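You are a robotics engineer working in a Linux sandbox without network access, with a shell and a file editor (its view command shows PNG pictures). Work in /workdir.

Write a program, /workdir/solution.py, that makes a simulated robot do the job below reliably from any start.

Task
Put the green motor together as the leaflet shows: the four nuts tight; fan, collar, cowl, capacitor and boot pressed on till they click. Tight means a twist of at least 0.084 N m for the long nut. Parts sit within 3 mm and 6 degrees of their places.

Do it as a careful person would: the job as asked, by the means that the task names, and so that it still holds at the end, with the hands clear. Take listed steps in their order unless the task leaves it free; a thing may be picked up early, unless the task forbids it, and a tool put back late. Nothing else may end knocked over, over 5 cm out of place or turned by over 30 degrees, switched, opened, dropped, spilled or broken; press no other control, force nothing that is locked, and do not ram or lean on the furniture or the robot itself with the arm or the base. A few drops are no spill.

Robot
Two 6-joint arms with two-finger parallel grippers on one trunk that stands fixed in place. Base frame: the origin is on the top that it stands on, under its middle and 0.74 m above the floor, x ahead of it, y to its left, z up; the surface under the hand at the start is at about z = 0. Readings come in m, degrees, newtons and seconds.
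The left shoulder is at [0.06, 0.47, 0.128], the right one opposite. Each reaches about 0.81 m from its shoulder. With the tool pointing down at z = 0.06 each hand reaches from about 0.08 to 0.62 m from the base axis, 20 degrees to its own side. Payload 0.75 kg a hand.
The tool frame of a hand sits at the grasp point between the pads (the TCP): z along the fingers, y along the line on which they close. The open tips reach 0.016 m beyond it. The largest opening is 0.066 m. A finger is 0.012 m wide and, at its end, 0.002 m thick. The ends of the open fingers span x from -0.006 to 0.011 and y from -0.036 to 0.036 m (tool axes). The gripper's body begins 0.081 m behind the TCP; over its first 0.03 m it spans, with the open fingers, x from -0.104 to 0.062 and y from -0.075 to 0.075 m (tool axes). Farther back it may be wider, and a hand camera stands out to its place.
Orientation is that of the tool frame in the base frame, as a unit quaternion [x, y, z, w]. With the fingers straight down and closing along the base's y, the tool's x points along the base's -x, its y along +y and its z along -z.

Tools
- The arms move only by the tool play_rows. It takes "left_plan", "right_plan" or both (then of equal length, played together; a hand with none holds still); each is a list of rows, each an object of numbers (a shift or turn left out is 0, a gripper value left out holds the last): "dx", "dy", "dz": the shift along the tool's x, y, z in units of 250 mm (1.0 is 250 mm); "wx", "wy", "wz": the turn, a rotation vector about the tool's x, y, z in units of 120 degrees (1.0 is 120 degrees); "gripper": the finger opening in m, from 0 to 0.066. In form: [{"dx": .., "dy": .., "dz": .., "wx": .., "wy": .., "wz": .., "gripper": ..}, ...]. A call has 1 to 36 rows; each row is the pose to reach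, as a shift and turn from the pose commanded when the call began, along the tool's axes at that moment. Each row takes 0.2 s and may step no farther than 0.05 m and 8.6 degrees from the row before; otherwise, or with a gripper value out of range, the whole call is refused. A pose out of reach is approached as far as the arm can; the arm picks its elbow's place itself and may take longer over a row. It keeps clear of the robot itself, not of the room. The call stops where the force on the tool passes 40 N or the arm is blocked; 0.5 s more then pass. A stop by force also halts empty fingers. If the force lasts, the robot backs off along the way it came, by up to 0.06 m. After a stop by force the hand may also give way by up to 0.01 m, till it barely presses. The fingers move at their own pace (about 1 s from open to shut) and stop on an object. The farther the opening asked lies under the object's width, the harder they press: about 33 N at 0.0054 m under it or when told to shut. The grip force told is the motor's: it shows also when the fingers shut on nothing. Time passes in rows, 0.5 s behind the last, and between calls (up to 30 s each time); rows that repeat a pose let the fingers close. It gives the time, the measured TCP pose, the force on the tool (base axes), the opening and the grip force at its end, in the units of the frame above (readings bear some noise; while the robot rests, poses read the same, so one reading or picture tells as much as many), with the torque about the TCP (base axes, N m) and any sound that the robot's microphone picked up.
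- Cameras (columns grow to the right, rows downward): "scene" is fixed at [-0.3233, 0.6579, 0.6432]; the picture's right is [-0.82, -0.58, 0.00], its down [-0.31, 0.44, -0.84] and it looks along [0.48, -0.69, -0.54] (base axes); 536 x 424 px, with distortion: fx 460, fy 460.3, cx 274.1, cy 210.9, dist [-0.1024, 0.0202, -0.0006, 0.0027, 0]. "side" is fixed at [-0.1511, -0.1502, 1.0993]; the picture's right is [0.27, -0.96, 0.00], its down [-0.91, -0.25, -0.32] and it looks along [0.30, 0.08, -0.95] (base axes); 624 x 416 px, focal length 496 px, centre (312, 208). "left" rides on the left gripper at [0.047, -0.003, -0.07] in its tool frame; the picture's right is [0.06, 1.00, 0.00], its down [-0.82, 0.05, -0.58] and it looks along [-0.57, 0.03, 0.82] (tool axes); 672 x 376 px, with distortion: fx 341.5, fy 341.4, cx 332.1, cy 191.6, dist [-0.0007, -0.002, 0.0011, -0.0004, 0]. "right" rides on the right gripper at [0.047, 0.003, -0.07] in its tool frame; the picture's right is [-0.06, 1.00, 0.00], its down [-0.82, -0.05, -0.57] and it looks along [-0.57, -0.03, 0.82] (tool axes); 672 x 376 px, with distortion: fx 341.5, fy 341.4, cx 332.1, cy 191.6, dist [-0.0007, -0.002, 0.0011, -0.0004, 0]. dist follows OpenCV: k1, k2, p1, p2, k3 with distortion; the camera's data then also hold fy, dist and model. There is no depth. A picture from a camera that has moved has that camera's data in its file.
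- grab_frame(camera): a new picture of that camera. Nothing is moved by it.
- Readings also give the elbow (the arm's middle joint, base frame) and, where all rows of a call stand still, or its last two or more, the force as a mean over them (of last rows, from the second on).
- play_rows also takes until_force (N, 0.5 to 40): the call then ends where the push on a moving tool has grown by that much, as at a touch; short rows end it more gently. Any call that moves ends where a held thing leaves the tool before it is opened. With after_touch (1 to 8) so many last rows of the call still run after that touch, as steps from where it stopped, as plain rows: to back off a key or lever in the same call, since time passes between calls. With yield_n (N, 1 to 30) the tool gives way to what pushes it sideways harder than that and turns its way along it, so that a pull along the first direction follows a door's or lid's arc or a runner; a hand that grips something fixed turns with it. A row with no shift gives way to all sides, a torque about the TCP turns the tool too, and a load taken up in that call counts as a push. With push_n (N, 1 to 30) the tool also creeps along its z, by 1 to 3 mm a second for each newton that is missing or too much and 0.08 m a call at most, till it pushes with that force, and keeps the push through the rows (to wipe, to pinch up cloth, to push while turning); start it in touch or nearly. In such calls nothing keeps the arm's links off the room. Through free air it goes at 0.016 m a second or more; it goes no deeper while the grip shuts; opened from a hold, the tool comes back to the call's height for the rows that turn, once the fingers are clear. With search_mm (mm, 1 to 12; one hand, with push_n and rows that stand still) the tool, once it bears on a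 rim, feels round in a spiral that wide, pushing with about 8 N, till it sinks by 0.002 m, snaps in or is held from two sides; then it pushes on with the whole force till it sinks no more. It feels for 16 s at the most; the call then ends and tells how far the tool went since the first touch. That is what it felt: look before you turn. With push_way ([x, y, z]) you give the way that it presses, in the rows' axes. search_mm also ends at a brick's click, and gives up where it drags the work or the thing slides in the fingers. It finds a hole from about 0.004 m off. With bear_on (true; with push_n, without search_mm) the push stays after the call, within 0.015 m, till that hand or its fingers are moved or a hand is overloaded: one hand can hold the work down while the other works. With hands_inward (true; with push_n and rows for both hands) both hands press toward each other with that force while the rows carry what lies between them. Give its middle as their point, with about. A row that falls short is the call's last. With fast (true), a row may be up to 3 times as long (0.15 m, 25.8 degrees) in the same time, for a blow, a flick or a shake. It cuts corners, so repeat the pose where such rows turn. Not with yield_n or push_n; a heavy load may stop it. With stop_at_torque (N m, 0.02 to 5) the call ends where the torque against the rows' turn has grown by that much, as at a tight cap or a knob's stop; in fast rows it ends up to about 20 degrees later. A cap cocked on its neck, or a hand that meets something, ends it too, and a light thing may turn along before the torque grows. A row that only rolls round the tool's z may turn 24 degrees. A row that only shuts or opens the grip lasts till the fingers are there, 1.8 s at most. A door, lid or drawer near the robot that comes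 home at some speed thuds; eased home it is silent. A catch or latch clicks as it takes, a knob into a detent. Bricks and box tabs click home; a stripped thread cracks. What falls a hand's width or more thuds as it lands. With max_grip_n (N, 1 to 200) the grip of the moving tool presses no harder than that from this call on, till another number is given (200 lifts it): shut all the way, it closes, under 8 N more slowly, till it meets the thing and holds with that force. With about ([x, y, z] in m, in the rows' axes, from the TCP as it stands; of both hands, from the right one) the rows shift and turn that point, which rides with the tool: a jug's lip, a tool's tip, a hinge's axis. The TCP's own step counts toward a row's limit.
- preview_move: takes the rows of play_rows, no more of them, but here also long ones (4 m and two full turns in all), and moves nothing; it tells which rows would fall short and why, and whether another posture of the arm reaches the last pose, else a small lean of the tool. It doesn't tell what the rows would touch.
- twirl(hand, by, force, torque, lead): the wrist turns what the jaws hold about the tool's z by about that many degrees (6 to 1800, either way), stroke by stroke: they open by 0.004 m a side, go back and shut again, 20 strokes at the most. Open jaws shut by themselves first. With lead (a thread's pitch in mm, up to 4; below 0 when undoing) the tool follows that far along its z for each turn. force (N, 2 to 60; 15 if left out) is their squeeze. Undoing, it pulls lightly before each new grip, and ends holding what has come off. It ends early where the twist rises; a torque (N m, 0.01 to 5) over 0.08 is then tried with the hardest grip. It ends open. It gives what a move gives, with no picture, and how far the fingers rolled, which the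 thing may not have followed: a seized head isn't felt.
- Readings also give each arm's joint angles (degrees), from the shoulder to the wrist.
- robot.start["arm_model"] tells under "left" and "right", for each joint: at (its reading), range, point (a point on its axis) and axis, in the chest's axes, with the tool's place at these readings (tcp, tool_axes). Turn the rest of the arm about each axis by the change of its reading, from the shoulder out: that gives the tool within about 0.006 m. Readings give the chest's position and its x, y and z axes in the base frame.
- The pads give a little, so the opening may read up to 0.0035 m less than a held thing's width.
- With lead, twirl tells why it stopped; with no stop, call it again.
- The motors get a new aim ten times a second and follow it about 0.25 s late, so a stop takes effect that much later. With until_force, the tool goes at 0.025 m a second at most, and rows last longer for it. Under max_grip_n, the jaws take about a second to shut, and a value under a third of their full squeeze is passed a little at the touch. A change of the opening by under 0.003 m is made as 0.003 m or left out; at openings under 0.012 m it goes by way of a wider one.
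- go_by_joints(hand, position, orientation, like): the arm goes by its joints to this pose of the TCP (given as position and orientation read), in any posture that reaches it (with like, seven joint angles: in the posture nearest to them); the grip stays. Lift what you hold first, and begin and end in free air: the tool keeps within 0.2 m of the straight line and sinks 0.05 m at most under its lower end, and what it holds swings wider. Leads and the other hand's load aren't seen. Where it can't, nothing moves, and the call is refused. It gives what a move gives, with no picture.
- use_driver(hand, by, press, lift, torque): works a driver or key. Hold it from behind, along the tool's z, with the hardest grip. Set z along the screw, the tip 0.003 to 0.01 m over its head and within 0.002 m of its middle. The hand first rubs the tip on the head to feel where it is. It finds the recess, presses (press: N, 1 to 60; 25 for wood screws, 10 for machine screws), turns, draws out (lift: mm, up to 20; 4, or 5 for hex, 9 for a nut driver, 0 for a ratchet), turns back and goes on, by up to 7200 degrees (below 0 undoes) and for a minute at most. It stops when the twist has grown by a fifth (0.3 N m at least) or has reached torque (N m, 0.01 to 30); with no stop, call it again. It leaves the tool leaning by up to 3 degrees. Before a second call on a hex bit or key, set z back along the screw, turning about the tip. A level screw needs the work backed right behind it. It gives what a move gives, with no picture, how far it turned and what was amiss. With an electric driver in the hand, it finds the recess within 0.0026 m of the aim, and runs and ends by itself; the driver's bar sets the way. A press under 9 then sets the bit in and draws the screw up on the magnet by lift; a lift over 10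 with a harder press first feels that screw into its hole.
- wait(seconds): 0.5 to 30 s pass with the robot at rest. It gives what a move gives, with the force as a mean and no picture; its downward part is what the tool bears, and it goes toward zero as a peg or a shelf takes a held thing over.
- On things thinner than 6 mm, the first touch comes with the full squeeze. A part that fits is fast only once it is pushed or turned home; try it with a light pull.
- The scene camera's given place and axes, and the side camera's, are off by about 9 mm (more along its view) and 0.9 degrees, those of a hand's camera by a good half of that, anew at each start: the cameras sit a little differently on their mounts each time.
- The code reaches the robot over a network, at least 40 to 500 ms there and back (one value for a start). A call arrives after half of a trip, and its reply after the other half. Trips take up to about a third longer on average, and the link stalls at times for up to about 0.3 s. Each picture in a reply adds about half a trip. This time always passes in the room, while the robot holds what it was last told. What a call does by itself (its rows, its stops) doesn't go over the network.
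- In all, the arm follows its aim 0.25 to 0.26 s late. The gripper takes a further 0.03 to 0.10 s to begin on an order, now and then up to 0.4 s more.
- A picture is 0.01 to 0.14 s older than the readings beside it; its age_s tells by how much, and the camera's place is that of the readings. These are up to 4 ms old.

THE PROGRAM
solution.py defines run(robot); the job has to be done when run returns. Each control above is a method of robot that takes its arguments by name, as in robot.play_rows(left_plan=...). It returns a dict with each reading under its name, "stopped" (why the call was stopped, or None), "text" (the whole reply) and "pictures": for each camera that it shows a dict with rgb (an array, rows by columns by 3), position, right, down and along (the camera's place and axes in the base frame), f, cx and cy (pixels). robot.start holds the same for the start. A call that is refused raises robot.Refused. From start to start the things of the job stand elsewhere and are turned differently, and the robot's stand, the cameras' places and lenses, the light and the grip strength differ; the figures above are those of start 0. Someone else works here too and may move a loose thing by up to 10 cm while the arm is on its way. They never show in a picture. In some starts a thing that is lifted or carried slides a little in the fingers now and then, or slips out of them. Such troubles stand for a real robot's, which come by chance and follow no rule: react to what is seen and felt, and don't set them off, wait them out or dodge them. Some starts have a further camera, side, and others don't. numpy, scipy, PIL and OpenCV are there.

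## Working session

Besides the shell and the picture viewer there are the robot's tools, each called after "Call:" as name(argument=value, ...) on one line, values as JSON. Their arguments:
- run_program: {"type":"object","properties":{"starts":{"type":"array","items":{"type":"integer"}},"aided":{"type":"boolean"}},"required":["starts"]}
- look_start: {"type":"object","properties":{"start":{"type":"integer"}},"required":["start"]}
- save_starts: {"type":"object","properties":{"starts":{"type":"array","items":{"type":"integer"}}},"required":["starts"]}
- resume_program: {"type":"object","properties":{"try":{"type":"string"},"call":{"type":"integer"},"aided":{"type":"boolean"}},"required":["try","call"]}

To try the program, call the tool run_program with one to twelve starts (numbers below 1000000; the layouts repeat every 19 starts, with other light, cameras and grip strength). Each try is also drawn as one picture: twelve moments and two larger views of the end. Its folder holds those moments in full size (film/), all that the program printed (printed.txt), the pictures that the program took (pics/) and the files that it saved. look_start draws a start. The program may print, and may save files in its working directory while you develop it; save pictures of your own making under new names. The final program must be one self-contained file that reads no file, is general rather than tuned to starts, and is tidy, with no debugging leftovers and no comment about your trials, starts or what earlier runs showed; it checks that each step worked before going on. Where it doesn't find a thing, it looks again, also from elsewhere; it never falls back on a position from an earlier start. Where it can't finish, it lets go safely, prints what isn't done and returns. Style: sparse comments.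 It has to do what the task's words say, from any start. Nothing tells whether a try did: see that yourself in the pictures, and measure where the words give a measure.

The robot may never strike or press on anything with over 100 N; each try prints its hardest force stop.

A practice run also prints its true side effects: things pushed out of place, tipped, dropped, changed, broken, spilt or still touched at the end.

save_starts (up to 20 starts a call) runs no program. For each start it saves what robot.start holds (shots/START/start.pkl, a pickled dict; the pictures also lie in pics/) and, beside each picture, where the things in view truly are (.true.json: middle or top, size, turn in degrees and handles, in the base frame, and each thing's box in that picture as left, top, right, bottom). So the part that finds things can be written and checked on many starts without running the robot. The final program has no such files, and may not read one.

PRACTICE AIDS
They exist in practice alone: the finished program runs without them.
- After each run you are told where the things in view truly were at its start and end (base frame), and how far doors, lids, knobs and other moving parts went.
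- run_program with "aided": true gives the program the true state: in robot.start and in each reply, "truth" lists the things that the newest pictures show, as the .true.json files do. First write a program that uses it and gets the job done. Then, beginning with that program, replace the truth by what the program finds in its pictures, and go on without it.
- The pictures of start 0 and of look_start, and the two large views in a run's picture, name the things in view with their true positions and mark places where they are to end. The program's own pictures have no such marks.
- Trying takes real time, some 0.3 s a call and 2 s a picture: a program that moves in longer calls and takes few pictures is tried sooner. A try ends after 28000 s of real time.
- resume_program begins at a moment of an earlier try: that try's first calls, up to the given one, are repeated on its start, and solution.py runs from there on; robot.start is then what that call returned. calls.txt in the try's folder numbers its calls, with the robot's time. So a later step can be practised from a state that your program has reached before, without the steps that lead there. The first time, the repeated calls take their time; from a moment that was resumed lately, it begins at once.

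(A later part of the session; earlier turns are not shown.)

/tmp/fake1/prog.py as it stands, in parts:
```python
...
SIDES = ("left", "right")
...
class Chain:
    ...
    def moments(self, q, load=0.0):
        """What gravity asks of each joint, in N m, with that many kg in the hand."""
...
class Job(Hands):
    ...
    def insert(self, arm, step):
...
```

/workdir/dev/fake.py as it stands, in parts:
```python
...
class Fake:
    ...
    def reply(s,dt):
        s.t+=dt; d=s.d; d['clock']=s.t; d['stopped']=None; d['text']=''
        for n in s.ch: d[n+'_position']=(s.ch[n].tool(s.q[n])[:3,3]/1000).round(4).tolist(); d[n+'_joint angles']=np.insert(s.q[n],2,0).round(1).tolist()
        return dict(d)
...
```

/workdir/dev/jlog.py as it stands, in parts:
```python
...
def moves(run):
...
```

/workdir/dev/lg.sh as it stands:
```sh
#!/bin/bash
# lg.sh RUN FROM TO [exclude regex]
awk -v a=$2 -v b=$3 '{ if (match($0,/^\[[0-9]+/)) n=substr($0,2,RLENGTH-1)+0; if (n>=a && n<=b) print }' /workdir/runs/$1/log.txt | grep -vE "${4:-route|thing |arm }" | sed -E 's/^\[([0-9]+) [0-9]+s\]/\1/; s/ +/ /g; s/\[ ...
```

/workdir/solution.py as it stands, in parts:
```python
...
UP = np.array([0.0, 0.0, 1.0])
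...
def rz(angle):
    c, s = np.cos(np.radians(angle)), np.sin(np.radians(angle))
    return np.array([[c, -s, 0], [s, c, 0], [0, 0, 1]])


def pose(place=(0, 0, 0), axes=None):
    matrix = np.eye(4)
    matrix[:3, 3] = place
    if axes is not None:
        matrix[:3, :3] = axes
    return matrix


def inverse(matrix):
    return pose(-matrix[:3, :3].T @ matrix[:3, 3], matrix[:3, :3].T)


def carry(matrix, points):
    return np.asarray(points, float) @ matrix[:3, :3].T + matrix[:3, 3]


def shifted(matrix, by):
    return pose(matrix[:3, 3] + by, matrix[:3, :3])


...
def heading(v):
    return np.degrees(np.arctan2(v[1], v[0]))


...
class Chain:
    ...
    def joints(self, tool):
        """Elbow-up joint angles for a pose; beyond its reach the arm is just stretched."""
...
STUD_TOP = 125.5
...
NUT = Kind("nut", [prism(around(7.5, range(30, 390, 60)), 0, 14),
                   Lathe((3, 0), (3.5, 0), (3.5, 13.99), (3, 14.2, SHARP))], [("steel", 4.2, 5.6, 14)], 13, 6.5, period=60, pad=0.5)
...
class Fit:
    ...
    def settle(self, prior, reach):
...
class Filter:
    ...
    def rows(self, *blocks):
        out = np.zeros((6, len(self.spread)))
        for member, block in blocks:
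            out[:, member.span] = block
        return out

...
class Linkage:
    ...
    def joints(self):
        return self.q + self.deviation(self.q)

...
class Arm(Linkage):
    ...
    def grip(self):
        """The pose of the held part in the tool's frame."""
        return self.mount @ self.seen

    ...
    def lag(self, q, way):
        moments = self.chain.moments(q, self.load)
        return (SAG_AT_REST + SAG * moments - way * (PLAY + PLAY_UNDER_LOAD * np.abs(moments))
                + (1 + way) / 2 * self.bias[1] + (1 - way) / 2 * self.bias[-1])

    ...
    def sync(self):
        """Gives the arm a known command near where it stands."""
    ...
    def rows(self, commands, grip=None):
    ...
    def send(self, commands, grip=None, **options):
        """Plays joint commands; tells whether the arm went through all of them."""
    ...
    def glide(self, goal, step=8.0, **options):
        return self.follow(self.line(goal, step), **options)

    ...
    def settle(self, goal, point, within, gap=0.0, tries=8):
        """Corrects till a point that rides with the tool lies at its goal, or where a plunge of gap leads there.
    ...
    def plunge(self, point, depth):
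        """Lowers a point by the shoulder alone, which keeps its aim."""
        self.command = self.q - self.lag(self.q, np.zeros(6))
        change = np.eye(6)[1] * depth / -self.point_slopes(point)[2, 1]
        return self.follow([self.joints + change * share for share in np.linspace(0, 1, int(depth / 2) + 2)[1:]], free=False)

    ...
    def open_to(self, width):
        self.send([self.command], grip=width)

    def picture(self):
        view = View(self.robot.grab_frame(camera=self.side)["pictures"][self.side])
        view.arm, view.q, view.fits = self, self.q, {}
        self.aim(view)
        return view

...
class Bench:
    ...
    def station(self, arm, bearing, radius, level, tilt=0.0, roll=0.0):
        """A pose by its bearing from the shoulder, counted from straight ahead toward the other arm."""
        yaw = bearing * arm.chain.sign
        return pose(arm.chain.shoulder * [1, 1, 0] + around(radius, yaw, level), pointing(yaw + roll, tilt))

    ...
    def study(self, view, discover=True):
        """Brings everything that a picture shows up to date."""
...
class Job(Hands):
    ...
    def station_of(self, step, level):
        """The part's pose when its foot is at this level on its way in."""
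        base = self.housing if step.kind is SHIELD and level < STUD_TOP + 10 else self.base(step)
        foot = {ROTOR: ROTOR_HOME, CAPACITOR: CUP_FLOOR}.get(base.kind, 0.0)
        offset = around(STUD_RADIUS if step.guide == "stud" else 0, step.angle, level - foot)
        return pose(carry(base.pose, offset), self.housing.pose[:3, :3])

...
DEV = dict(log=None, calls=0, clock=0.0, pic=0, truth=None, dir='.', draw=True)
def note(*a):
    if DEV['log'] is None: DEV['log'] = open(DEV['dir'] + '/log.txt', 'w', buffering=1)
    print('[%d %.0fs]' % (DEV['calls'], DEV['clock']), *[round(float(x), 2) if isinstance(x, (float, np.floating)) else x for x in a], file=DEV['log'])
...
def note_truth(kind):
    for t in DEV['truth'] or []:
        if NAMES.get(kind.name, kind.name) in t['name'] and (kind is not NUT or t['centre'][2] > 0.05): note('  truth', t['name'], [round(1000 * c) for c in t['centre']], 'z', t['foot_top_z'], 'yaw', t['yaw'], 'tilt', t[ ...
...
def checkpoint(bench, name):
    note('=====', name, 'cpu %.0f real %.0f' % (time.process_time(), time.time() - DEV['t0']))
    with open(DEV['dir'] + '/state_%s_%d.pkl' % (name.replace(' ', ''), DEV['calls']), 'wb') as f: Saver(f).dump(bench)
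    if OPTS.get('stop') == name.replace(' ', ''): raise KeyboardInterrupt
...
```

```bash
cd /workdir; ls runs/010_start0/state*; dev/lg.sh 010_start0 150 300 'settle|view|route' 230
```

```text
runs/010_start0/state_bearing_88.pkl
runs/010_start0/state_endshield_112.pkl
runs/010_start0/state_gatebearing_104.pkl
runs/010_start0/state_gateendshield_133.pkl
runs/010_start0/state_gateendshield_148.pkl
runs/010_start0/state_gatenut_172.pkl
runs/010_start0/state_gatenut_204.pkl
runs/010_start0/state_gatenut_270.pkl
runs/010_start0/state_gaterotor_44.pkl
runs/010_start0/state_gateslinger_80.pkl
runs/010_start0/state_nut_156.pkl
runs/010_start0/state_nut_180.pkl
runs/010_start0/state_nut_211.pkl
runs/010_start0/state_nut_276.pkl
runs/010_start0/state_rotor_28.pkl
runs/010_start0/state_screw_173.pkl
runs/010_start0/state_screw_205.pkl
runs/010_start0/state_screw_271.pkl
runs/010_start0/state_slinger_53.pkl
150 wiggled 107.94 [-0.74 0.49 0.16] [-0.2 2.4 3.9]
151 seat 106.58 [1.1 -5.6 5.]
152 feel end shield 1.0 0.53 0.93 [-0.07 0.14 0.14 0.34 0.16 0.15]
152 feel end shield 4.0 0.53 0.93 [-0.07 0.14 0.14 0.34 0.17 0.15]
152 truth green end shield [140, -20, 118] z [0.106, 0.13] yaw -90.0 tilt 0 
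156 placed end shield [-0.15 0.06 106.47 -0.02 -0.03 0.14]
156 truth green end shield [140, -20, 118] z [0.106, 0.13] yaw -90.0 tilt 0 
156 ===== nut cpu 45 real 606
156 plan nut left 3.49 [145.23 231.42 -0.06] tilt 0.0 [70.34 -3.93 138.18 -0. 45.75 -0.99]
163 closed nut 11.9 32.5 [0.52 0.03 22.]
165 feel nut 1.0 0.88 0.81 [0.11 -0.06 1.89 -0.62 0.22 0.13]
165 deliver 3.8 0 [75.37 23.44 75.26 -0.43 81.47 -14.96]
167 feel nut 1.0 0.87 0.95 [0.01 0.32 0.51 0. 0.15 0.29]
170 feel nut 1.0 0.8 0.97 [0.04 0.08 0.17 -0.09 -0.07 -0.16]
172 feel nut 1.0 0.82 0.95 [-0. -0. 0.02 -0.08 0.02 -0.08]
172 truth long nut [179, 18, 134] z [0.127, 0.142] yaw -120.0 tilt 1 
172 ===== gate nut cpu 49 real 676
173 gate 125.5 foot 128.18 off [-0.22 -1.02 0.] [-2.5 5.4 18.1]
173 ===== screw cpu 49 real 682
174 reply twirl {'fingers rolled': 451.0, 'strokes': 4}
174 twirl clock: 318.5
left_position: [0.2046, 0.0285, 0.1358]
left_orientation: [0.9, -0.431, 0.01, -0.062]
left_contact_force: [3.5, 7.2, 4.7]
left_mean force: [2.77, 6.2, 3.6]
left_torque: [0.1, 0.07, -0.08]
left_grip_width: 0.0644
left_finger_force: 0.0
left_joint angles: [74.2, 25.5, 0.0, 72.0, -5.5, 87.1, -156.5]
left_elbow: [0.1101, 0.294, 0.3732]
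right_position: [0.244, -0.3356, 0.2844]
right_orient [198.82 23.97 118.23]
175 reply twirl {'fingers rolled': 668.0, 'strokes': 5}
175 twirl clock: 406.0
left_position: [0.1898, 0.0185, 0.1395]
left_orientation: [0.915, -0.401, 0.015, -0.048]
left_contact_force: [0.8, 0.3, 1.2]
left_mean force: [0.21, 0.18, 1.81]
left_torque: [-0.04, 0.02, -0.03]
left_grip_width: 0.0659
left_finger_force: 0.0
left_joint angles: [76.0, 25.5, 0.0, 71.1, -4.8, 86.6, -151.0]
left_elbow: [0.1039, 0.292, 0.3729]
right_position: [0.244, -0.3356, 0.2845]
right [183.87 13.69 122.18]
176 reply twirl {'stopped': 'it turns too hard, or the strokes slip, at about 0.09 N m', 'fingers rolled': 213.0, 'strokes': 4}
176 twirl clock: 440.8
left_position: [0.1868, 0.0208, 0.1363]
left_orientation: [0.725, 0.687, 0.047, -0.007]
left_contact_force: [0.2, -1.4, 0.4]
left_mean force: [0.37, -0.66, 0.16]
left_torque: [0.04, 0.04, -0.02]
left_grip_width: 0.0216
left_finger_force: 0.1
left_joint angles: [76.1, 25.1, 0.0, 72.5, -4.3, 85.9, -16.5]
left_elbow: [0.104, 0.294, 0.3749]
right_position: [0.244, -0.3356, 0.2845]
right_o [180.67 16. 119.06]
180 placed nut [39.6 39.6 114.3 0. -0. 0.]
180 truth long nut [180, 20, 124] z [0.117, 0.131] yaw -43.0 tilt 0 
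180 ===== nut cpu 50 real 1266
180 plan nut left 5.43 [46.35 286.04 0.07] tilt 0.0 [94.32 -16.7 151.2 -0. 45.49 -29.74]
189 closed nut 11.9 33.1 [-0.06 0.09 22.12]
191 feel nut 1.0 0.84 0.81 [0.61 0.24 1.4 -0.08 0.71 0.34]
191 deliver 4.31 30 [85.91 39.48 47.98 -0.58 93.01 -35.]
193 feel nut 1.0 0.94 0.86 [0.22 0.11 0.48 0.02 0.25 -0.18]
196 feel nut 1.0 0.95 0.86 [0.07 0.05 0.15 0.06 0.06 -0.02]
199 feel nut 1.0 0.91 0.89 [0.03 0.01 0.06 -0.01 0.01 0.01]
204 truth long nut [180, 20, 124] z [0.117, 0.131] yaw -43.0 tilt 0 
204 truth long nut [99, -60, 135] z [0.128, 0.142] yaw -90.0 tilt 1 
204 ===== gate nut cpu 52 real 1335
205 gate 125.5 foot 127.67 off [-0.03 0.1 0.] [-0.6 5.1 7.2]
205 ===== screw cpu 52 real 1339
206 reply twirl {'fingers rolled': 254.0, 'strokes': 5}
206 twirl clock: 551.1
left_position: [0.1073, -0.0558, 0.1441]
left_orientation: [0.773, -0.632, 0.013, -0.053]
left_contact_force: [-0.6, -0.1, -1.3]
left_mean force: [0.12, 0.01, -1.64]
left_torque: [0.0, -0.01, 0.02]
left_grip_width: 0.0659
left_finger_force: 0.0
left_joint angles: [86.9, 40.8, 0.0, 44.2, -5.3, 98.4, -172.4]
left_elbow: [0.073, 0.2289, 0.3163]
right_position: [0.244, -0.3356, 0.2845]
ri [101.57 -59.35 126.53]
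207 reply twirl {'stopped': 'the grip shut on nothing', 'fingers rolled': 206.0, 'strokes': 4}
207 twirl clock: 631.5
left_position: [0.1206, -0.0692, 0.14]
left_orientation: [0.938, -0.343, 0.042, -0.013]
left_contact_force: [0.3, 1.7, -0.5]
left_mean force: [-0.03, 1.59, -0.29]
left_torque: [-0.07, 0.01, 0.05]
left_grip_width: 0.0
left_finger_force: 0.7
left_joint angles: [85.4, 40.8, 0.0, 44.9, -5.1, 93.6, -135.1]
left_elbow: [0.0789, 0.23, 0.3161]
right_position: [0.244, -0.3356, 0.2844]
right_or [115.12 -74. 122.75]
211 placed nut [-39.6 -39.6 114.3 0. 0. 0.]
211 truth long nut [180, 20, 124] z [0.117, 0.131] yaw -43.0 tilt 0 
211 truth long nut [100, -60, 126] z [0.119, 0.133] yaw -160.0 tilt 0 
211 ===== nut cpu 53 real 1783
211 plan nut left 6.62 [93.93 321.58 0.01] tilt 0.0 [76.98 -23.92 156.83 -0. 47.09 44.45]
217 reply play_rows {'left hand out of reach, approached as far as the arm can': "row 2 (row 2: the arm would meet the robot's body; short by 0.004 m and 0.0 degrees)"}
217 stopped left None ["row 2 (row 2: the arm would meet the robot's body; short by 0.004 m and 0.0 degrees)"]
218 reply play_rows {'left hand out of reach, approached as far as the arm can': "row 1 (row 1: the arm would meet the robot's body; short by 0.017 m and 0.0 degrees)"}
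218 stopped left None ["row 1 (row 1: the arm would meet the robot's body; short by 0.017 m and 0.0 degrees)"]
219 reply play_rows {'left hand out of reach, approached as far as the arm can': "row 1 (row 1: the arm would meet the robot's body; short by 0.017 m and 0.0 degrees)"}
219 stopped left None ["row 1 (row 1: the arm would meet the robot's body; short by 0.017 m and 0.0 degrees)"]
220 reply play_rows {'left hand out of reach, approached as far as the arm can': "row 1 (row 1: the arm would meet the robot's body; short by 0.017 m and 0.0 degrees)"}
220 stopped left None ["row 1 (row 1: the arm would meet the robot's body; short by 0.017 m and 0.0 degrees)"]
221 reply play_rows {'left hand out of reach, approached as far as the arm can': "row 1 (row 1: the arm would meet the robot's body; short by 0.017 m and 0.0 degrees)"}
221 stopped left None ["row 1 (row 1: the arm would meet the robot's body; short by 0.017 m and 0.0 degrees)"]
222 reply play_rows {'left hand out of reach, approached as far as the arm can': "row 1 (row 1: the arm would meet the robot's body; short by 0.017 m and 0.0 degrees)"}
222 stopped left None ["row 1 (row 1: the arm would meet the robot's body; short by 0.017 m and 0.0 degrees)"]
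223 reply play_rows {'left hand out of reach, approached as far as the arm can': "row 1 (row 1: the arm would meet the robot's body; short by 0.016 m and 0.0 degrees)"}
223 stopped left None ["row 1 (row 1: the arm would meet the robot's body; short by 0.016 m and 0.0 degrees)"]
224 reply play_rows {'left hand out of reach, approached as far as the arm can': "row 1 (row 1: the arm would meet the robot's body; short by 0.016 m and 0.0 degrees)"}
224 stopped left None ["row 1 (row 1: the arm would meet the robot's body; short by 0.016 m and 0.0 degrees)"]
225 reply play_rows {'left hand out of reach, approached as far as the arm can': "row 1 (row 1: the arm would meet the robot's body; short by 0.017 m and 0.0 degrees)"}
225 stopped left None ["row 1 (row 1: the arm would meet the robot's body; short by 0.017 m and 0.0 degrees)"]
227 reply play_rows {'left hand out of reach, approached as far as the arm can': "row 1 (row 1: the arm would meet the robot's body; short by 0.017 m and 1.0 degrees)"}
227 stopped left None ["row 1 (row 1: the arm would meet the robot's body; short by 0.017 m and 1.0 degrees)"]
228 reply play_rows {'left hand out of reach, approached as far as the arm can': "row 1 (row 1: the arm would meet the robot's body; short by 0.017 m and 1.0 degrees)"}
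228 stopped left None ["row 1 (row 1: the arm would meet the robot's body; short by 0.017 m and 1.0 degrees)"]
229 reply play_rows {'left hand out of reach, approached as far as the arm can': "row 1 (row 1: the arm would meet the robot's body; short by 0.016 m and 1.0 degrees)"}
229 stopped left None ["row 1 (row 1: the arm would meet the robot's body; short by 0.016 m and 1.0 degrees)"]
230 reply play_rows {'left hand out of reach, approached as far as the arm can': "row 1 (row 1: the arm would meet the robot's body; short by 0.016 m and 1.0 degrees)"}
230 stopped left None ["row 1 (row 1: the arm would meet the robot's body; short by 0.016 m and 1.0 degrees)"]
231 reply play_rows {'left hand out of reach, approached as far as the arm can': "row 1 (row 1: the arm would meet the robot's body; short by 0.016 m and 1.0 degrees)"}
231 stopped left None ["row 1 (row 1: the arm would meet the robot's body; short by 0.016 m and 1.0 degrees)"]
232 reply play_rows {'left hand out of reach, approached as far as the arm can': "row 1 (row 1: the arm would meet the robot's body; short by 0.016 m and 1.0 degrees)"}
232 stopped left None ["row 1 (row 1: the arm would meet the robot's body; short by 0.016 m and 1.0 degrees)"]
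233 reply play_rows {'left hand out of reach, approached as far as the arm can': "row 1 (row 1: the arm would meet the robot's body; short by 0.016 m and 1.0 degrees)"}
233 stopped left None ["row 1 (row 1: the arm would meet the robot's body; short by 0.016 m and 1.0 degrees)"]
234 reply play_rows {'left hand out of reach, approached as far as the arm can': "row 1 (row 1: the arm would meet the robot's body; short by 0.016 m and 1.0 degrees)"}
234 stopped left None ["row 1 (row 1: the arm would meet the robot's body; short by 0.016 m and 1.0 degrees)"]
235 closed nut 0.0 25.2 [-2.56 -2.91 37.38]
236 TROUBLE the fingers missed the nut
236 relay 7.86 left [-30. 135.]
238 found nut [-143.45 -455.58] 0.66 0.65
244 closed nut 11.9 33.2 [4.27 0.19 24.42]
246 feel nut 1.0 0.89 1.0 [0.06 -0.37 1.56 -0.63 0.15 -0.08]
248 feel nut 1.0 0.92 1.0 [0.04 0.2 0.15 -0.12 -0.07 -0.21]
253 plan nut left 3.71 [-30.4 132.62 0.01] tilt 0.0 [105.07 11.12 117.88 -0. 51. -59.75]
260 closed nut 12.2 33.1 [0.64 -0.32 21.78]
262 feel nut 1.0 0.88 1.0 [0.63 0.2 1.8 -0.23 0.72 0.57]
262 deliver 3.56 60 [84.95 21.35 78.54 -0.22 81. -6.01]
264 feel nut 1.0 0.91 0.94 [0.34 0.12 0.57 0.07 -0.08 0.03]
267 feel nut 1.0 0.87 0.93 [0.06 0.03 0.16 -0.02 0.1 0.09]
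270 feel nut 1.0 0.86 0.94 [0.01 0.01 0.02 -0.01 0.03 -0.1]
270 truth long nut [180, 20, 124] z [0.117, 0.131] yaw -43.0 tilt 0 
270 truth long nut [100, -60, 126] z [0.119, 0.133] yaw -160.0 tilt 0 
270 truth long nut [101, 18, 135] z [0.128, 0.142] yaw 0.0 tilt 1 
270 ===== gate nut cpu 77 real 2051
271 gate 125.5 foot 128.2 off [-0.59 -0.76 0.] [-0.7 3.8 7.9]
271 ===== screw cpu 77 real 2058
272 reply twirl {'stopped': 'the grip shut on nothing', 'heard': 'thud', 'fingers rolled': 150.0, 'strokes': 2}
272 twirl clock: 746.5
left_position: [0.1062, 0.0151, 0.1484]
left_orientation: [0.5, 0.865, 0.043, 0.016]
left_contact_force: [0.0, -1.1, -0.2]
left_mean force: [0.13, -1.11, 0.73]
left_torque: [0.04, 0.03, 0.0]
left_grip_width: 0.0007
left_finger_force: 0.1
left_joint angles: [86.1, 22.5, 0.0, 74.2, -4.3, 86.4, 26.3]
left_elbow: [0.0722, 0.301, 0.3822]
right_position: [0.244, -0.3356, 0.2844]
right_orien [98.91 11.11 130.9]
276 placed nut [-39.6 39.6 114.3 -0. 0. 0.]
276 truth long nut [180, 20, 124] z [0.117, 0.131] yaw -43.0 tilt 0 
276 truth long nut [100, -60, 126] z [0.119, 0.133] yaw -160.0 tilt 0 
276 ===== nut cpu 77 real 2131
276 relay 6.19 right [-15. -165.]
277 reply play_rows {'stopped': "stopped in row 24 (right hand): the arm was blocked (arm near the robot's body); the commanded pose is now the measured one", 'right hand out of reach, approached as far as the arm can': "row 23 (r
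277 stopped right stopped in row 24 (right hand): the arm was blocked (arm near the robot's body); the commanded pose is now the measured one ["row 23 (row 23: the arm would meet the robot's body; short by 0.01 m and 2.0 degrees)"
278 reply go_by_joints {'stops so far': 1}
278 TROUBLE the right hand was stopped on its way
278 relay 6.19 right [-15. -165.]
279 reply play_rows {'right hand out of reach, approached as far as the arm can': "row 2 (row 2: the arm would meet the robot's body; short by 0.008 m and 2.0 degrees)", 'stops so far': 1}
279 stopped right None ["row 2 (row 2: the arm would meet the robot's body; short by 0.008 m and 2.0 degrees)"]
280 reply go_by_joints {'stops so far': 1}
280 TROUBLE the right hand was stopped on its way
280 relay 6.19 right [-15. -165.]
281 reply play_rows {'right hand out of reach, approached as far as the arm can': "row 1 (row 1: the arm would meet the robot's body; short by 0.004 m and 1.0 degrees)", 'stops so far': 1}
281 stopped right None ["row 1 (row 1: the arm would meet the robot's body; short by 0.004 m and 1.0 degrees)"]
282 reply go_by_joints {'stops so far': 1}
282 TROUBLE the right hand was stopped on its way
282 Traceback (most recent call last):
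 File "solution.py", line 1904, in run
 else: _run(robot)
 ~~~~^^^^^^^
 File "solution.py", line 1824, in run
 Job(robot).work()
 ~~~~~~~~~~~~~~~^^
 File "solution.py", line 1812, in work
 arm = self.fetch(step)
 File "solution.py", line 1706, in fetch
 self.relay(thing, self.stations(step), tilts)
 ~~~~~~~~~~^^^^^^^^^^^^^^^^^^^^^^^^^^^^^^^^^^^
 File "solution.py", line 1640, in relay
 self.take(best[1], thing, best[2])
 ~~~~~~~~~^^^^^^^^^^^^^^^^^^^^^^^^^
 File "solution.py", line 1573, in take
 self.travel(arm, backed(tool, HOVER), opening(kind))
 ~~~~~~~~~~~^^^^^^^^^^^^^^^^^^^^^^^^^^^^^^^^^^^^^^^^^
 File "solution.py", line 1284, in travel
 raise Trouble("the %s hand was stopped on its way" % arm.side)
<run_path>.Trouble: the right hand was stopped on its way

282 END cpu 114 real 2260
```

```bash
cd /workdir; cat dev/mont.py | head -20; python - <<'E'
import cv2,numpy as np
ims=[]
for n in (202,204,206,208,211):
    im=cv2.imread(f'runs/011_start0/pics/{n}_left.png')
    im=im[::-1,::-1]
    h,w=im.shape[:2]
    c=im[60:260,240:440]
    ims.append(cv2.resize(c,None,fx=2,fy=2,interpolation=cv2.INTER_CUBIC))
cv2.imwrite('v/a.png',np.vstack([np.hstack(ims[:3]),np.hstack(ims[3:]+[ims[0]*0])]))
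E
```

```text
import sys,cv2,numpy as np,os
# mont.py out cols scale rot files...
out,cols,sc,rot=sys.argv[1],int(sys.argv[2]),float(sys.argv[3]),int(sys.argv[4])
ims=[]
for f in sys.argv[5:]:
    im=cv2.imread(f)
    if rot: im=im[::-1,::-1]
    im=cv2.resize(im,None,fx=sc,fy=sc,interpolation=cv2.INTER_CUBIC if sc>1 else cv2.INTER_AREA)
    cv2.putText(im,os.path.basename(f)[:-4],(4,14),0,0.5,(0,255,255),1); ims.append(im)
h=max(i.shape[0] for i in ims); w=max(i.shape[1] for i in ims)
ims=[cv2.copyMakeBorder(i,0,h-i.shape[0],0,w-i.shape[1],0) for i in ims]
while len(ims)%cols: ims.append(np.zeros_like(ims[0]))
cv2.imwrite(out,np.vstack([np.hstack(ims[i:i+cols]) for i in range(0,len(ims),cols)]))
```

View /workdir/v/a.png

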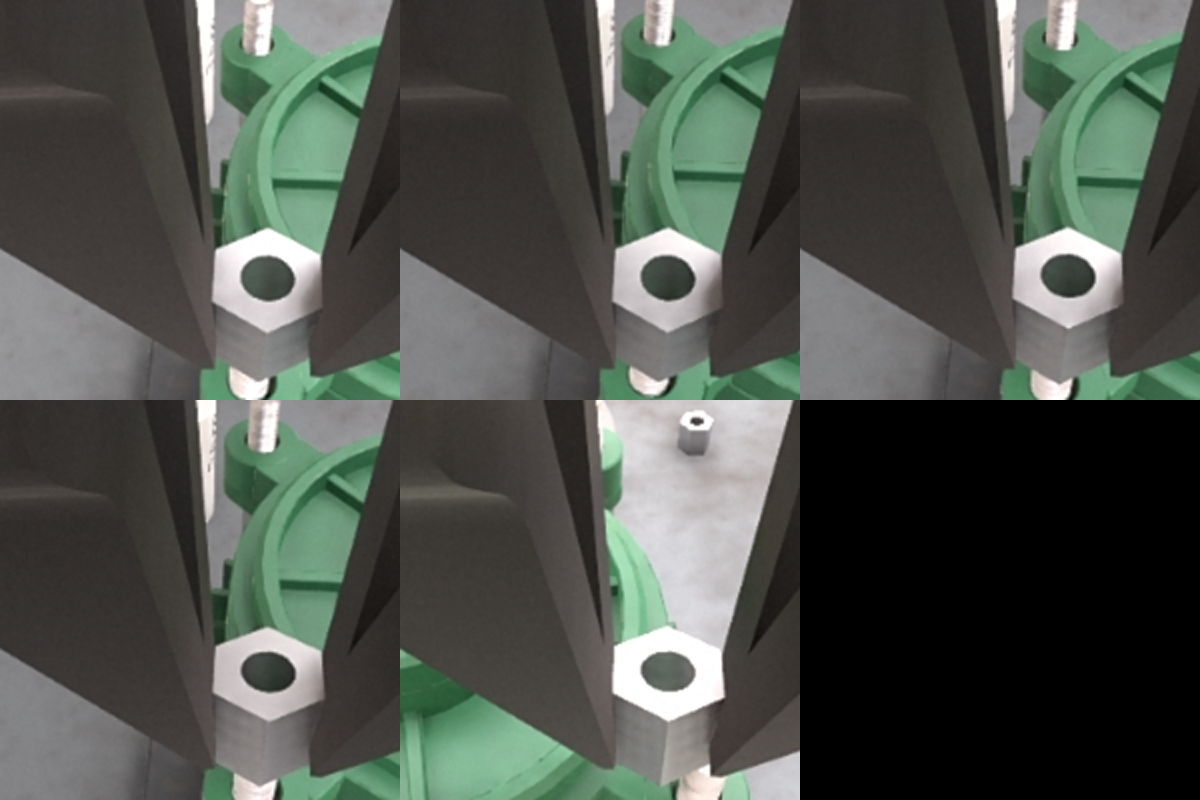

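```bash
cd /workdir; pkill -f dev/fake.py; cat /tmp/fakeall.txt | tail -2 | cut -c1-200; cat > dev/x2.py <<'E'
def experiment(b):
    arm=b.left; step=next(s for s in b.steps if not s.done); R=b.robot
    import re
    for level in (22,70,150):
        for tilt in (0,-20,20):
            out=[]
            for roll in (-150,-90,-45,0,45,90,150):
                rs=list(range(260,85,-5))
                tools=[b.station(arm,75,r,level,tilt,roll) for r in rs]
                try:
                    d=R.r.preview_move(left_plan=arm.rows([arm.chain.joints(b.station(arm,75,260,250,tilt,roll))]+[arm.chain.joints(t) for t in tools]))
                except R.Refused as e: out.append(str(e)[:40]); continue
                if roll==0 and tilt==0: note(d['text'][:600])
                m=[int(x) for x in re.findall(r'row (\d+)',d['text'])]
                out.append((roll, rs[min(m)-2] if m and min(m)>1 else m[:1], 'body' in d['text']))
            note('preview',level,tilt,out)
    foot = lambda: carry(inverse(b.housing.pose) @ arm.tool, arm.grip[:3, 3])[2]
    off=lambda: (carry(arm.tool,arm.grip[:3,3])-b.station_of(step,foot())[:3,3])[:2]
    tq=lambda: ('z',foot(),'off',off(),'T',np.array(arm.reply['left_torque']),'lag', arm.q-arm.command,'F', arm.force,'w', arm.width,arm.reply['left_finger_force'])
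    def see():
        v=arm.picture(); b.study(v,False); note_truth(NUT)
    arm.seen[:3,3]+=0.027*carry(arm.seen,NUT.middle)
    contact=arm.grip[:3,3]; note('foot',foot(),contact,off())
    R0=(arm.tool@arm.grip)[:3,:3]
    tool=lambda z: pose(b.station_of(step,z)[:3,3],rz(heading(R0[:,0])))@inverse(arm.grip)
    arm.glide(tool(132)); see()
    arm.settle(tool(125.5),contact,(0.35,1.2,1.2,5),3.0,12); see()
    arm.settle(tool(125.5),contact,(0.35,1.2,1.2,5),3.0,12); note('settled',*tq())
    arm.plunge(contact, foot()-STUD_TOP+1); note('plunged',*tq()); see()
    for k in range(7):
        c=arm.command.copy(); c[1]+=0.15; arm.send([c]); note('down',*tq())
        if arm.force[2]>12: break
    see()
    base=arm.command.copy()
    def rolls(a,b_): return [np.r_[base[:5],x] for x in np.linspace(a,b_,int(abs(b_-a)/23.9)+2)[1:]]
    arm.send(rolls(base[5],-120)); note('stroke',*tq()); see()
    DEV['keep']=1; checkpoint(b,'first')
    for k in range(40):
        if k==0:
            base[:5]=(arm.q-arm.lag(arm.q,np.zeros(6)))[:5]; arm.send([np.r_[base[:5],arm.command[5]]]); note('relaxed',*tq())
        arm.open_to(21); note('open',*tq())
        arm.send(rolls(-120,0))
        if k%3==0: see()
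        arm.open_to(9); note('closed',*tq())
        ok=arm.send(rolls(0,-120),stop_at_torque=0.1); note('stroke',k,arm.q[5],*tq())
        if not ok or arm.width<10: break
        base[1]+=0.04; arm.send([np.r_[base[:5],arm.command[5]]])
    see(); checkpoint(b,'seat')
    if not ok:
        arm.open_to(0)
        for k in range(30):
            c=arm.command.copy(); c[5]-=4; arm.send([c]); note('tighten',arm.q[5],*tq())
            if k%5==4: see()
    arm.open_to(21); note('open',*tq()); see(); arm.glide(shifted(arm.tool,30*UP),free=False); arm.sync(); see()
E
python dev/build.py exp=x2.py state=010_start0/state_gatenut_172.pkl && python -m py_compile solution.py; cat dev/build.py
```

```text
4 calls 250 sim 481 cpu 27 roto:L10/0.6 slin:L10/3.3 bear:L30/5.9 end:L0/2.4 nut:L0/3.3 nut:L0/4.4 nut:L0/4.3 nut:L0/6.4 dust:R20/5.6 spac:R10/4.1 fan:R10/1.8 coll:R0/5.3 cowl:R0/0.5 capa:R10/1.1 boot
5 calls 266 sim 522 cpu 37 roto:L10/0.6 slin:L30/6.0 bear:L0/4.1 end:L0/2.2 nut:L0/3.2 nut:L0/3.9 nut:L0/3.1 nut:L0/4.8 dust:R20/10.1 spac:R10/5.2 fan:R0/3.1 coll:R0/4.4 cowl:R0/0.7 capa:R10/1.2 boot:
1963 lines dev
import glob,sys,re
final='final' in sys.argv
src=''.join(open(f).read() for f in sorted(glob.glob('/workdir/src/[a-y]_*.py')))
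if final:
    src=''.join(l for l in src.splitlines(True) if not l.rstrip().endswith('# dev'))
else:
    opts=dict(a.split('=',1) for a in sys.argv[1:] if '=' in a)
    src+='\n\nOPTS=%r\n'%opts+open('/workdir/src/z_dev.py').read()
    if 'exp' in opts: src+='\n'+open('/workdir/dev/'+opts['exp']).read()
compile(src,'solution.py','exec')
open('/workdir/solution.py','w').write(src)
print(len(src.splitlines()),'lines','final' if final else 'dev')
```

Call:
resume_program(try="010_start0", call=172, aided=true)

```text
start 0: the program ran to its end; ended at 285 s after 103 calls; force stops 0; side effects: none; picture: runs/012_start0/film.png
truly, at the start (base frame, m): cleaned rotor middle [0.18, 0.155, 0.091], turned -90.0 degrees; white grease slinger middle [0.033, 0.115, 0.004], turned -114.0 degrees; sealed motor bearing middle [0.105, 0.096, 0.004], turned -101.0 degrees; green end shield middle [0.226, 0.321, 0.012], turned -85.0 degrees; black dust seal middle [-0.016, -0.101, 0.004], turned -105.0 degrees; brass spacer middle [-0.076, -0.132, 0.004], turned -65.0 degrees; long nut middle [0.143, 0.234, 0.007], turned -99.0 degrees; long nut middle [0.044, 0.288, 0.007], turned -93.0 degrees; long nut middle [-0.03, 0.096, 0.007], turned -67.0 degrees; long nut middle [0.091, 0.324, 0.007], turned -66.0 degrees; yellow cooling fan middle [0.087, -0.143, 0.011], turned -81.0 degrees; red fan collar middle [0.011, -0.345, 0.005], turned -126.0 degrees; black fan cowl middle [0.232, -0.315, 0.034], turned -112.0 degrees; white motor capacitor middle [0.208, -0.155, 0.028], turned -60.0 degrees; blue capacitor boot middle [0.083, -0.271, 0.008], turned -61.0 degrees; winding wire coil middle [0.5, -0.4, 0.009], turned -70.0 degrees
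truly, at the end (base frame, m): cleaned rotor middle [0.14, -0.02, 0.097], turned -88.0 degrees; green end shield middle [0.14, -0.02, 0.118], turned -90.0 degrees; black dust seal middle [-0.016, -0.101, 0.004], turned -105.0 degrees; brass spacer middle [-0.076, -0.132, 0.004], turned -65.0 degrees; long nut middle [0.18, 0.02, 0.128], turned 34.0 degrees; long nut middle [0.044, 0.288, 0.007], turned -93.0 degrees; long nut middle [-0.03, 0.096, 0.007], turned -67.0 degrees; long nut middle [0.091, 0.324, 0.007], turned -66.0 degrees; yellow cooling fan middle [0.087, -0.143, 0.011], turned -81.0 degrees; red fan collar middle [0.011, -0.345, 0.005], turned -126.0 degrees; black fan cowl middle [0.232, -0.315, 0.034], turned -112.0 degrees; white motor capacitor middle [0.208, -0.155, 0.028], turned -60.0 degrees; blue capacitor boot middle [0.083, -0.271, 0.008], turned -61.0 degrees; motor leaflet middle [0.401, 0.007, 0.133], turned -82.0 degrees; winding wire coil middle [0.5, -0.4, 0.009], turned -70.0 degrees
```

```bash
cd /workdir; dev/lg.sh 012_start0 0 1000 'view [0-9]|settle ' 250
```

```text
172 left hand would fall short: row 28, 29, 30, 31, 32, 33, 34, 35, 36 (row 28: the arm would meet the robot's body; short by 0.005 m and 0.0 degrees; no clear posture reaches the last pose from here)
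172 left hand would fall short: row 31, 32, 33, 34, 35, 36 (row 31: the arm would meet the robot's body; short by 0.006 m and 0.0 degrees; no clear posture reaches the last pose from here)
172 every row is in reach
172 foot 127.82 [-0.33 -0.02 21.5] [-0.24 -1.58]
174 truth long nut [179, 20, 150] z [0.143, 0.157] yaw -120.0 tilt 1 
183 truth long nut [179, 19, 136] z [0.128, 0.143] yaw -120.0 tilt 1 
183 settled z 128.79 off [-0.07 0.07] T [0.04 0.03 0.03] lag [0.09 1.52 0.65 -0.05 0.22 -0.05] F [-0.5 -1.8 -0.1] w 11.9 33.1
184 plunged z 126.23 off [-0.31 -1.49] T [0.02 0.06 -0.02] lag [0.08 0.17 0.68 0.15 -0.34 -0.05] F [-1.3 2.2 3.9] w 11.9 32.8
185 truth long nut [179, 18, 133] z [0.126, 0.14] yaw -120.0 tilt 1 
186 down z 126.05 off [-0.18 -1.35] T [-0.08 0. -0.02] lag [0.1 0.05 0.64 0.06 -0.29 -0.05] F [-1.2 3. 2.7] w 11.9 33.3
187 down z 126.05 off [-0.18 -1.35] T [0.05 0.05 0.01] lag [0.1 -0.1 0.64 0.06 -0.29 -0.05] F [-1.7 1.7 5.9] w 11.9 32.7
188 down z 126.03 off [-0.2 -1.39] T [-0.01 0.01 0.02] lag [0.11 -0.07 0.36 0.06 0.03 -0.05] F [-0.2 3.6 6.5] w 11.9 32.6
189 down z 126.04 off [-0.09 -1.52] T [0.01 -0.01 0.01] lag [0.1 -0.19 0.3 0.06 0.05 -0.05] F [-0.4 2.5 6.1] w 11.9 32.8
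190 down z 126.05 off [-0.09 -1.61] T [0.11 0.02 0.02] lag [0.1 -0.33 0.29 0.06 0.04 -0.05] F [-1. 2.6 7.5] w 11.9 33.3
191 down z 126.15 off [-0.09 -1.71] T [0.03 0.02 0.01] lag [0.1 -0.49 0.28 0.06 0.03 -0.05] F [-1.2 2.7 9.4] w 11.9 32.9
192 down z 126.11 off [-0.09 -1.73] T [0.13 0.01 0.01] lag [0.1 -0.62 0.25 0.06 0.05 -0.05] F [-1.3 2.5 11.3] w 11.9 33.2
193 truth long nut [179, 18, 133] z [0.126, 0.14] yaw -120.0 tilt 2 
194 stroke z 126.29 off [-0.9 -2.29] T [0.11 0.05 0.07] lag [0.13 -0.52 0.1 0.07 -0.01 0.5] F [-1.8 1.3 13.1] w 11.9 32.8
195 truth long nut [179, 17, 133] z [0.126, 0.14] yaw 134.0 tilt 1 
195 ===== first cpu 2 real 111
196 relaxed z 125.6 off [-0.61 -2.56] T [0.01 -0.02 -0.02] lag [0.07 1.53 0.7 0.04 -0.11 0.2] F [0. -2.1 0.3] w 11.9 32.7
197 open z 125.65 off [-0.84 -2.72] T [0.03 -0.05 0.04] lag [0.06 1.49 0.75 0.14 -0.2 0.2] F [0.6 -2.8 -0.6] w 20.9 0.2
199 truth long nut [178, 15, 129] z [0.117, 0.14] yaw 141.0 tilt 39 
200 closed z 126.74 off [0.03 -3.6] T [0.11 -0.01 0.02] lag [0.04 1.47 0.62 0.03 -0.11 -0.2] F [0.6 -1.4 0.1] w 12.2 17.4
201 stroke 0 -119.5 z 127.9 off [-3.11 -0.48] T [0.16 0.05 0.03] lag [0.3 1.38 0.62 -0.04 0.68 0.5] F [-0.2 3.6 -0.3] w 12.2 17.5
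203 open z 127.73 off [-2.38 -3.08] T [0.01 -0.02 0.] lag [0.29 1.32 0.66 -0.05 -0.07 0.1] F [-0.5 0. -0.4] w 21.2 0.1
205 closed z 130.37 off [-2.04 -3.93] T [-0.02 -0.02 -0.06] lag [0.27 1.09 0.52 0.04 0.01 -0.4] F [0.7 0. 0.1] w 8.6 0.1
206 stroke 1 -119.4 z 130.1 off [-2.29 -4.24] T [-0.05 -0.03 0.04] lag [0.27 1.12 0.52 0.04 -0.21 0.6] F [0.1 -1. 0.1] w 8.6 0.1
207 truth long nut [180, 20, 128] z [0.121, 0.135] yaw 34.0 tilt 0 
207 ===== seat cpu 3 real 152
208 open z 130.02 off [-2.04 -3.98] T [-0.01 0.04 0.03] lag [0.24 1.09 0.55 0.13 -0.21 0.3] F [0.7 -0.5 -0.8] w 20.9 0.1
209 truth long nut [180, 20, 128] z [0.121, 0.135] yaw 34.0 tilt 0 
212 truth long nut [180, 20, 128] z [0.121, 0.135] yaw 34.0 tilt 0 
212 END cpu 4 real 163
```

```bash
cd /workdir; cat dev/jlog.py; python - <<'E'
import pickle,numpy as np
np.set_printoptions(precision=2,suppress=True,linewidth=200)
f=open('runs/012_start0/rec.pkl','rb'); s=pickle.load(f); n=172
while True:
    try: name,kw,d=pickle.load(f)
    except EOFError: break
    n+=1
    if name=='play_rows' and n<200: 
        r=kw['left_plan'][-1]
        print(n,len(kw['left_plan']),np.array([r[k] for k in ('dx','dy','dz')])*250,np.array([r[k] for k in ('wx','wy','wz')])*120,np.delete(d['left_joint angles'],2),np.array(d['left_position'])*1000,d['left_contact_force'])
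E
grep settle runs/012_start0/log.txt; grep preview runs/012_start0/log.txt | cut -c1-250
```

```text
"""Reconstructs joint commands and readings from a record."""
import sys; sys.path.insert(0,'/workdir/dev')
from replay import *
g=program(); globals().update({k:v for k,v in g.items() if k[0]!='_'})
def moves(run):
    r=records(run); F=Filter(); A={s:Linkage(s,r[0],F) for s in SIDES}; C={s:A[s].q.copy() for s in SIDES}; out=[]
    for i,(n,k,d) in enumerate(r[1:],1):
        if isinstance(d,tuple) or n=='grab_frame': continue
        q0={s:A[s].q.copy() for s in SIDES}
        for s in SIDES: A[s].read(d)
        if n=='go_by_joints':
            s=k['hand']; C[s]=A[s].chain.joints(pose(1000*np.array(k['position']),Rotation.from_quat(k['orientation']).as_matrix()))
        if n=='play_rows':
            for s in SIDES:
                if k.get(s+'_plan'):
                    T=A[s].chain.tool(C[s]); cs=[A[s].chain.joints(nudged(T,np.array([w.get(x,0) for x in('dx','dy','dz','wx','wy','wz')])*np.repeat([250,120],3))) for w in k[s+'_plan']]
                    out.append(dict(i=i,side=s,c0=C[s],cs=np.array(cs),q0=q0[s],q=A[s].q.copy(),F=A[s].force,kw={a:b for a,b in k.items() if 'plan' not in a},chain=A[s].chain,d=d)); C[s]=cs[-1]
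                    if d['stopped']: C[s]=A[s].q.copy()
    return out
if __name__=='__main__':
    np.set_printoptions(precision=2,suppress=True,floatmode='fixed',sign=' ')
    for m in moves(sys.argv[1]):
        if int(sys.argv[2])<=m['i']<=int(sys.argv[3]): print(m['i'],len(m['cs']),'dc',(m['cs'][-1]-m['c0']).clip(-9,9),'dq',(m['q']-m['q0']).clip(-9,9),'q-c',m['q']-m['cs'][-1])
173 1 [  0.82   0.67 -31.11] [-0.92 -3.07 -0.08] [ 76.2  21.6  72.4  -4.3  86.2 -13.8] [185.7  22.7 165.3] [-0.6, 0.4, -2.0]
175 1 [ 0.07 -2.23 28.21] [1.08 3.36 0.16] [ 76.2  23.2  72.1  -4.3  86.1 -13.8] [185.8  20.3 153.5] [-0.2, -0.1, 0.1]
176 1 [0.36 0.32 0.3 ] [-0.13  0.41  0.06] [ 76.2  23.7  72.1  -4.4  86.7 -13.8] [185.6  22.3 149.4] [-1.6, 3.2, 0.4]
177 1 [  1.21   0.76 -20.42] [-0.55 -2.82 -0.46] [ 76.2  22.8  72.1  -4.3  86.7 -13.8] [185.6  22.7 157.1] [-0.2, -1.0, -2.1]
178 1 [-1.76 -1.08 20.44] [0.66 2.34 0.14] [ 76.2  23.5  72.   -4.2  86.4 -13.7] [185.4  20.9 151.2] [-0.2, 1.6, -0.3]
179 1 [ 2.16  0.78 -9.55] [-0.41 -0.73  0.08] [ 76.2  23.5  72.   -4.3  86.6 -13.7] [185.7  21.7 151.2] [0.6, -2.6, -0.4]
180 1 [-0.44 -0.52  0.06] [ 0.18 -0.13 -0.36] [ 76.2  23.5  72.   -4.2  86.6 -13.7] [185.5  21.4 151.3] [0.2, -1.7, 0.0]
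181 1 [-0.03  0.8  -0.13] [-0.21 -0.01  0.29] [ 76.2  23.5  72.   -4.4  86.7 -13.7] [185.9  21.9 151.5] [-0.9, 0.0, -1.4]
182 1 [-0.7  -0.37 -0.14] [ 0.06 -0.21  0.01] [ 76.2  23.5  72.   -4.4  86.6 -13.7] [186.   21.5 151.7] [-0.5, -1.8, -0.1]
184 3 [-1.14 -0.78 13.54] [0.4  1.61 0.13] [ 76.2  23.8  72.   -4.2  86.2 -13.7] [185.8  20.  149.1] [-1.3, 2.2, 3.9]
186 1 [-0.12 -0.07  1.22] [0.04 0.15 0.01] [ 76.2  23.8  72.   -4.3  86.3 -13.7] [185.9  20.  149.1] [-1.2, 3.0, 2.7]
187 1 [-0.12 -0.07  1.22] [0.04 0.15 0.01] [ 76.2  23.8  72.   -4.3  86.3 -13.7] [185.9  20.  149.1] [-1.7, 1.7, 5.9]
188 1 [-0.12 -0.07  1.22] [0.04 0.15 0.01] [ 76.2  24.   71.7  -4.3  86.6 -13.7] [185.9  19.9 149.1] [-0.2, 3.6, 6.5]
189 1 [-0.12 -0.07  1.22] [0.04 0.15 0.01] [ 76.2  24.   71.6  -4.3  86.6 -13.7] [186.   19.8 149.1] [-0.4, 2.5, 6.1]
190 1 [-0.12 -0.07  1.22] [0.04 0.15 0.01] [ 76.2  24.   71.6  -4.3  86.6 -13.7] [186.   19.7 149.1] [-1.0, 2.6, 7.5]
191 1 [-0.12 -0.07  1.22] [0.04 0.15 0.01] [ 76.2  24.   71.6  -4.3  86.6 -13.7] [186.   19.6 149.2] [-1.2, 2.7, 9.4]
192 1 [-0.12 -0.07  1.22] [0.04 0.15 0.01] [ 76.2  24.1  71.6  -4.3  86.6 -13.7] [186.   19.6 149.2] [-1.3, 2.5, 11.3]
194 5 [0. 0. 0.] [  0.    -0.   106.35] [  76.2   24.2   71.4   -4.3   86.5 -119.5] [185.9  18.7 149.2] [-1.8, 1.3, 13.1]
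196 1 [  0.94   0.11 -19.85] [-2.38  1.25 -0.16] [  76.2   24.2   71.5   -4.2   86.4 -119.8] [185.9  18.2 149.1] [0.0, -2.1, 0.3]
197 1 [0. 0. 0.] [0. 0. 0.] [  76.2   24.1   71.5   -4.1   86.3 -119.8] [185.7  18.1 149.1] [0.6, -2.8, -0.6]
198 6 [0. 0. 0.] [  -0.   -0. -120.] [76.2 24.1 71.4 -4.3 86.5 -0.5] [186.6  18.3 149.9] [0.4, -0.1, -0.5]
[174 252s] settle 0 [  0.02   0.07 -14.36  -0.75  -0.37  -0.11]
[175 253s] settle 1 [ 0.15  1.48 -2.47 -0.55 -0.34 -0.07]
[176 254s] settle 2 [ 0.47 -0.98  1.73 -1.17 -0.4  -0.06]
[177 255s] settle 3 [ 0.4  -0.86 -6.03 -1.16 -0.48 -0.11]
[178 256s] settle 4 [ 0.68  0.67 -0.15 -0.8  -0.51 -0.19]
[179 256s] settle 5 [ 0.39 -0.22 -0.11 -1.02 -0.46 -0.2 ]
[180 257s] settle 6 [ 0.62  0.09 -0.24 -0.96 -0.54 -0.21]
[181 258s] settle 7 [ 0.17 -0.47 -0.38 -1.12 -0.38 -0.18]
[182 259s] settle 8 [ 0.05 -0.02 -0.58 -1.01 -0.35 -0.18]
[183 259s] settle 0 [ 0.06 -0.07 -0.29 -1.03 -0.32 -0.17]
[183 259s] settled z 128.79 off [-0.07  0.07] T [0.04 0.03 0.03] lag [ 0.09  1.52  0.65 -0.05  0.22 -0.05] F [-0.5 -1.8 -0.1] w 11.9 33.1
[172 0s] preview 22 0 [(-150, 140, True), (-90, 135, True), (-45, 140, True), (0, 130, True), (45, 140, True), (90, 135, True), (150, 140, True)]
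[172 0s] preview 22 -20 [(-150, 225, True), (-90, 175, True), (-45, 130, True), (0, 110, True), (45, 130, True), (90, 140, True), (150, 225, True)]
[172 0s] preview 22 20 [(-150, 125, True), (-90, 165, True), (-45, 180, True), (0, 185, True), (45, 160, True), (90, 175, True), (150, 125, True)]
[172 0s] preview 70 0 [(-150, 120, True), (-90, 120, True), (-45, 125, True), (0, 115, True), (45, 120, True), (90, 120, True), (150, 120, True)]
[172 0s] preview 70 -20 [(-150, 130, True), (-90, 125, True), (-45, 120, True), (0, 115, True), (45, 115, True), (90, 125, True), (150, 145, True)]
[172 0s] preview 70 20 [(-150, 115, True), (-90, 125, True), (-45, 130, True), (0, 125, True), (45, 135, True), (90, 125, True), (150, 115, True)]
[172 0s] preview 150 0 [(-150, [], False), (-90, [], False), (-45, [], False), (0, [], False), (45, [], False), (90, [], False), (150, [], False)]
[172 0s] preview 150 -20 [(-150, [], False), (-90, [], False), (-45, [], False), (0, [], False), (45, [], False), (90, [], False), (150, [], False)]
[172 0s] preview 150 20 [(-150, [], False), (-90, [], False), (-45, [], False), (0, [], False), (45, [], False), (90, [], False), (150, [], False)]
```

```bash
cd /workdir; cat > dev/lagfit.py <<'E'
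import sys; sys.path.insert(0,'/workdir/dev')
from jlog import *
np.set_printoptions(precision=2,suppress=True,floatmode='fixed',sign=' ',linewidth=200)
for run in sys.argv[1:]:
    ms=moves(run)
    for side in SIDES:
        print(run,side)
        for j in range(6):
            X=[];Y=[]
            for m in ms:
                if m['side']!=side or m['d']['stopped'] or any('out of' in k for k in m['d']) : continue
                if m['d'][side+'_finger_force']>5 and 9<m['d'][side+'_grip_width']*1000<10.5: continue
                if abs(m['F'][2])>5: continue
                cs=np.vstack([m['c0'],m['cs']])[:,j]; dq=m['q'][j]-m['q0'][j]
                d=np.diff(cs); d=d[np.abs(d)>0.02]
                if not len(d) or abs(dq)<0.25 or np.sign(d[-1])!=np.sign(dq) or (len(d)>3 and len(set(np.sign(d[-3:])))>1): continue
                M=m['chain'].moments(m['q'])[j]; w=np.sign(dq)
                X.append([1,M,-w,-w*abs(M),-w*min(abs(d[-1]),2)]); Y.append(m['q'][j]-cs[-1])
            X=np.array(X);Y=np.array(Y)
            if len(Y)<12: continue
            w=np.ones(len(Y))
            for _ in range(6):
                c=np.linalg.solve(X.T@(w[:,None]*X)+0.02*np.eye(5),X.T@(w*Y)); r=Y-X@c; w=1/(1+(r/0.2)**2)
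            print('  j',j,len(Y),c,'mad %.2f rms %.2f'%(1.48*np.median(abs(r)),r.std()),'M',X[:,1].min().round(1),X[:,1].max().round(1))
E
python dev/lagfit.py 010_start0 010_start2 009_start2 007_start7 007_start1 2>&1 | head -80
```

```text
010_start0 left
  j 0 40 [ 0.02  0.00  0.25  0.00  0.06] mad 0.12 rms 0.43 M 0.0 0.0
  j 1 79 [ 0.08  0.12  0.21  0.06 -0.03] mad 0.18 rms 16.30 M 1.0 10.7
  j 2 75 [ 0.21  0.08  0.48 -0.00  0.03] mad 0.24 rms 3.90 M 3.3 5.0
  j 3 45 [-0.11  1.28 -0.04  0.28  0.19] mad 0.12 rms 38.86 M -0.1 0.2
  j 4 85 [ 0.09  0.08  0.15 -0.12  0.04] mad 0.28 rms 13.53 M -0.2 0.4
  j 5 48 [-0.02 -0.00 -0.02 -0.00  0.30] mad 0.19 rms 53.68 M -0.0 0.0
010_start0 right
010_start2 left
  j 0 12 [ 0.05  0.00  0.26  0.00  0.16] mad 0.14 rms 0.13 M 0.0 0.0
  j 1 13 [-0.10  0.14  0.13  0.06  0.11] mad 0.13 rms 0.14 M 3.1 9.5
  j 2 14 [-0.10  0.14 -0.39  0.17  0.12] mad 0.11 rms 0.18 M 4.5 5.0
  j 4 14 [ 0.07  0.09  0.11  0.47  0.08] mad 0.10 rms 0.11 M -0.2 0.3
  j 5 12 [-0.09 -0.00  0.17 -0.00  0.18] mad 0.19 rms 0.18 M -0.0 0.0
010_start2 right
009_start2 left
  j 0 14 [-0.01  0.00  0.17  0.00  0.16] mad 0.24 rms 0.24 M 0.0 0.0
  j 1 18 [ 0.13  0.10 -0.00  0.07  0.19] mad 0.11 rms 0.15 M 1.6 9.1
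  j 2 17 [-0.41  0.21  0.10  0.07  0.24] mad 0.17 rms 0.31 M 4.4 5.0
  j 4 19 [ 0.13 -0.06  0.20 -0.12  0.06] mad 0.20 rms 0.20 M -0.2 0.3
009_start2 right
  j 0 13 [ 0.00  0.00  0.37  0.00  0.02] mad 0.15 rms 0.15 M 0.0 0.0
  j 1 13 [-0.01  0.11 -0.01  0.05  0.33] mad 0.07 rms 0.10 M 1.6 11.3
  j 2 12 [-0.47  0.23  0.01  0.03  0.41] mad 0.16 rms 0.24 M 4.4 5.0
  j 4 12 [ 0.09 -0.52  0.08  0.37  0.04] mad 0.20 rms 0.15 M -0.3 0.3
007_start7 left
007_start7 right
007_start1 left
007_start1 right
```

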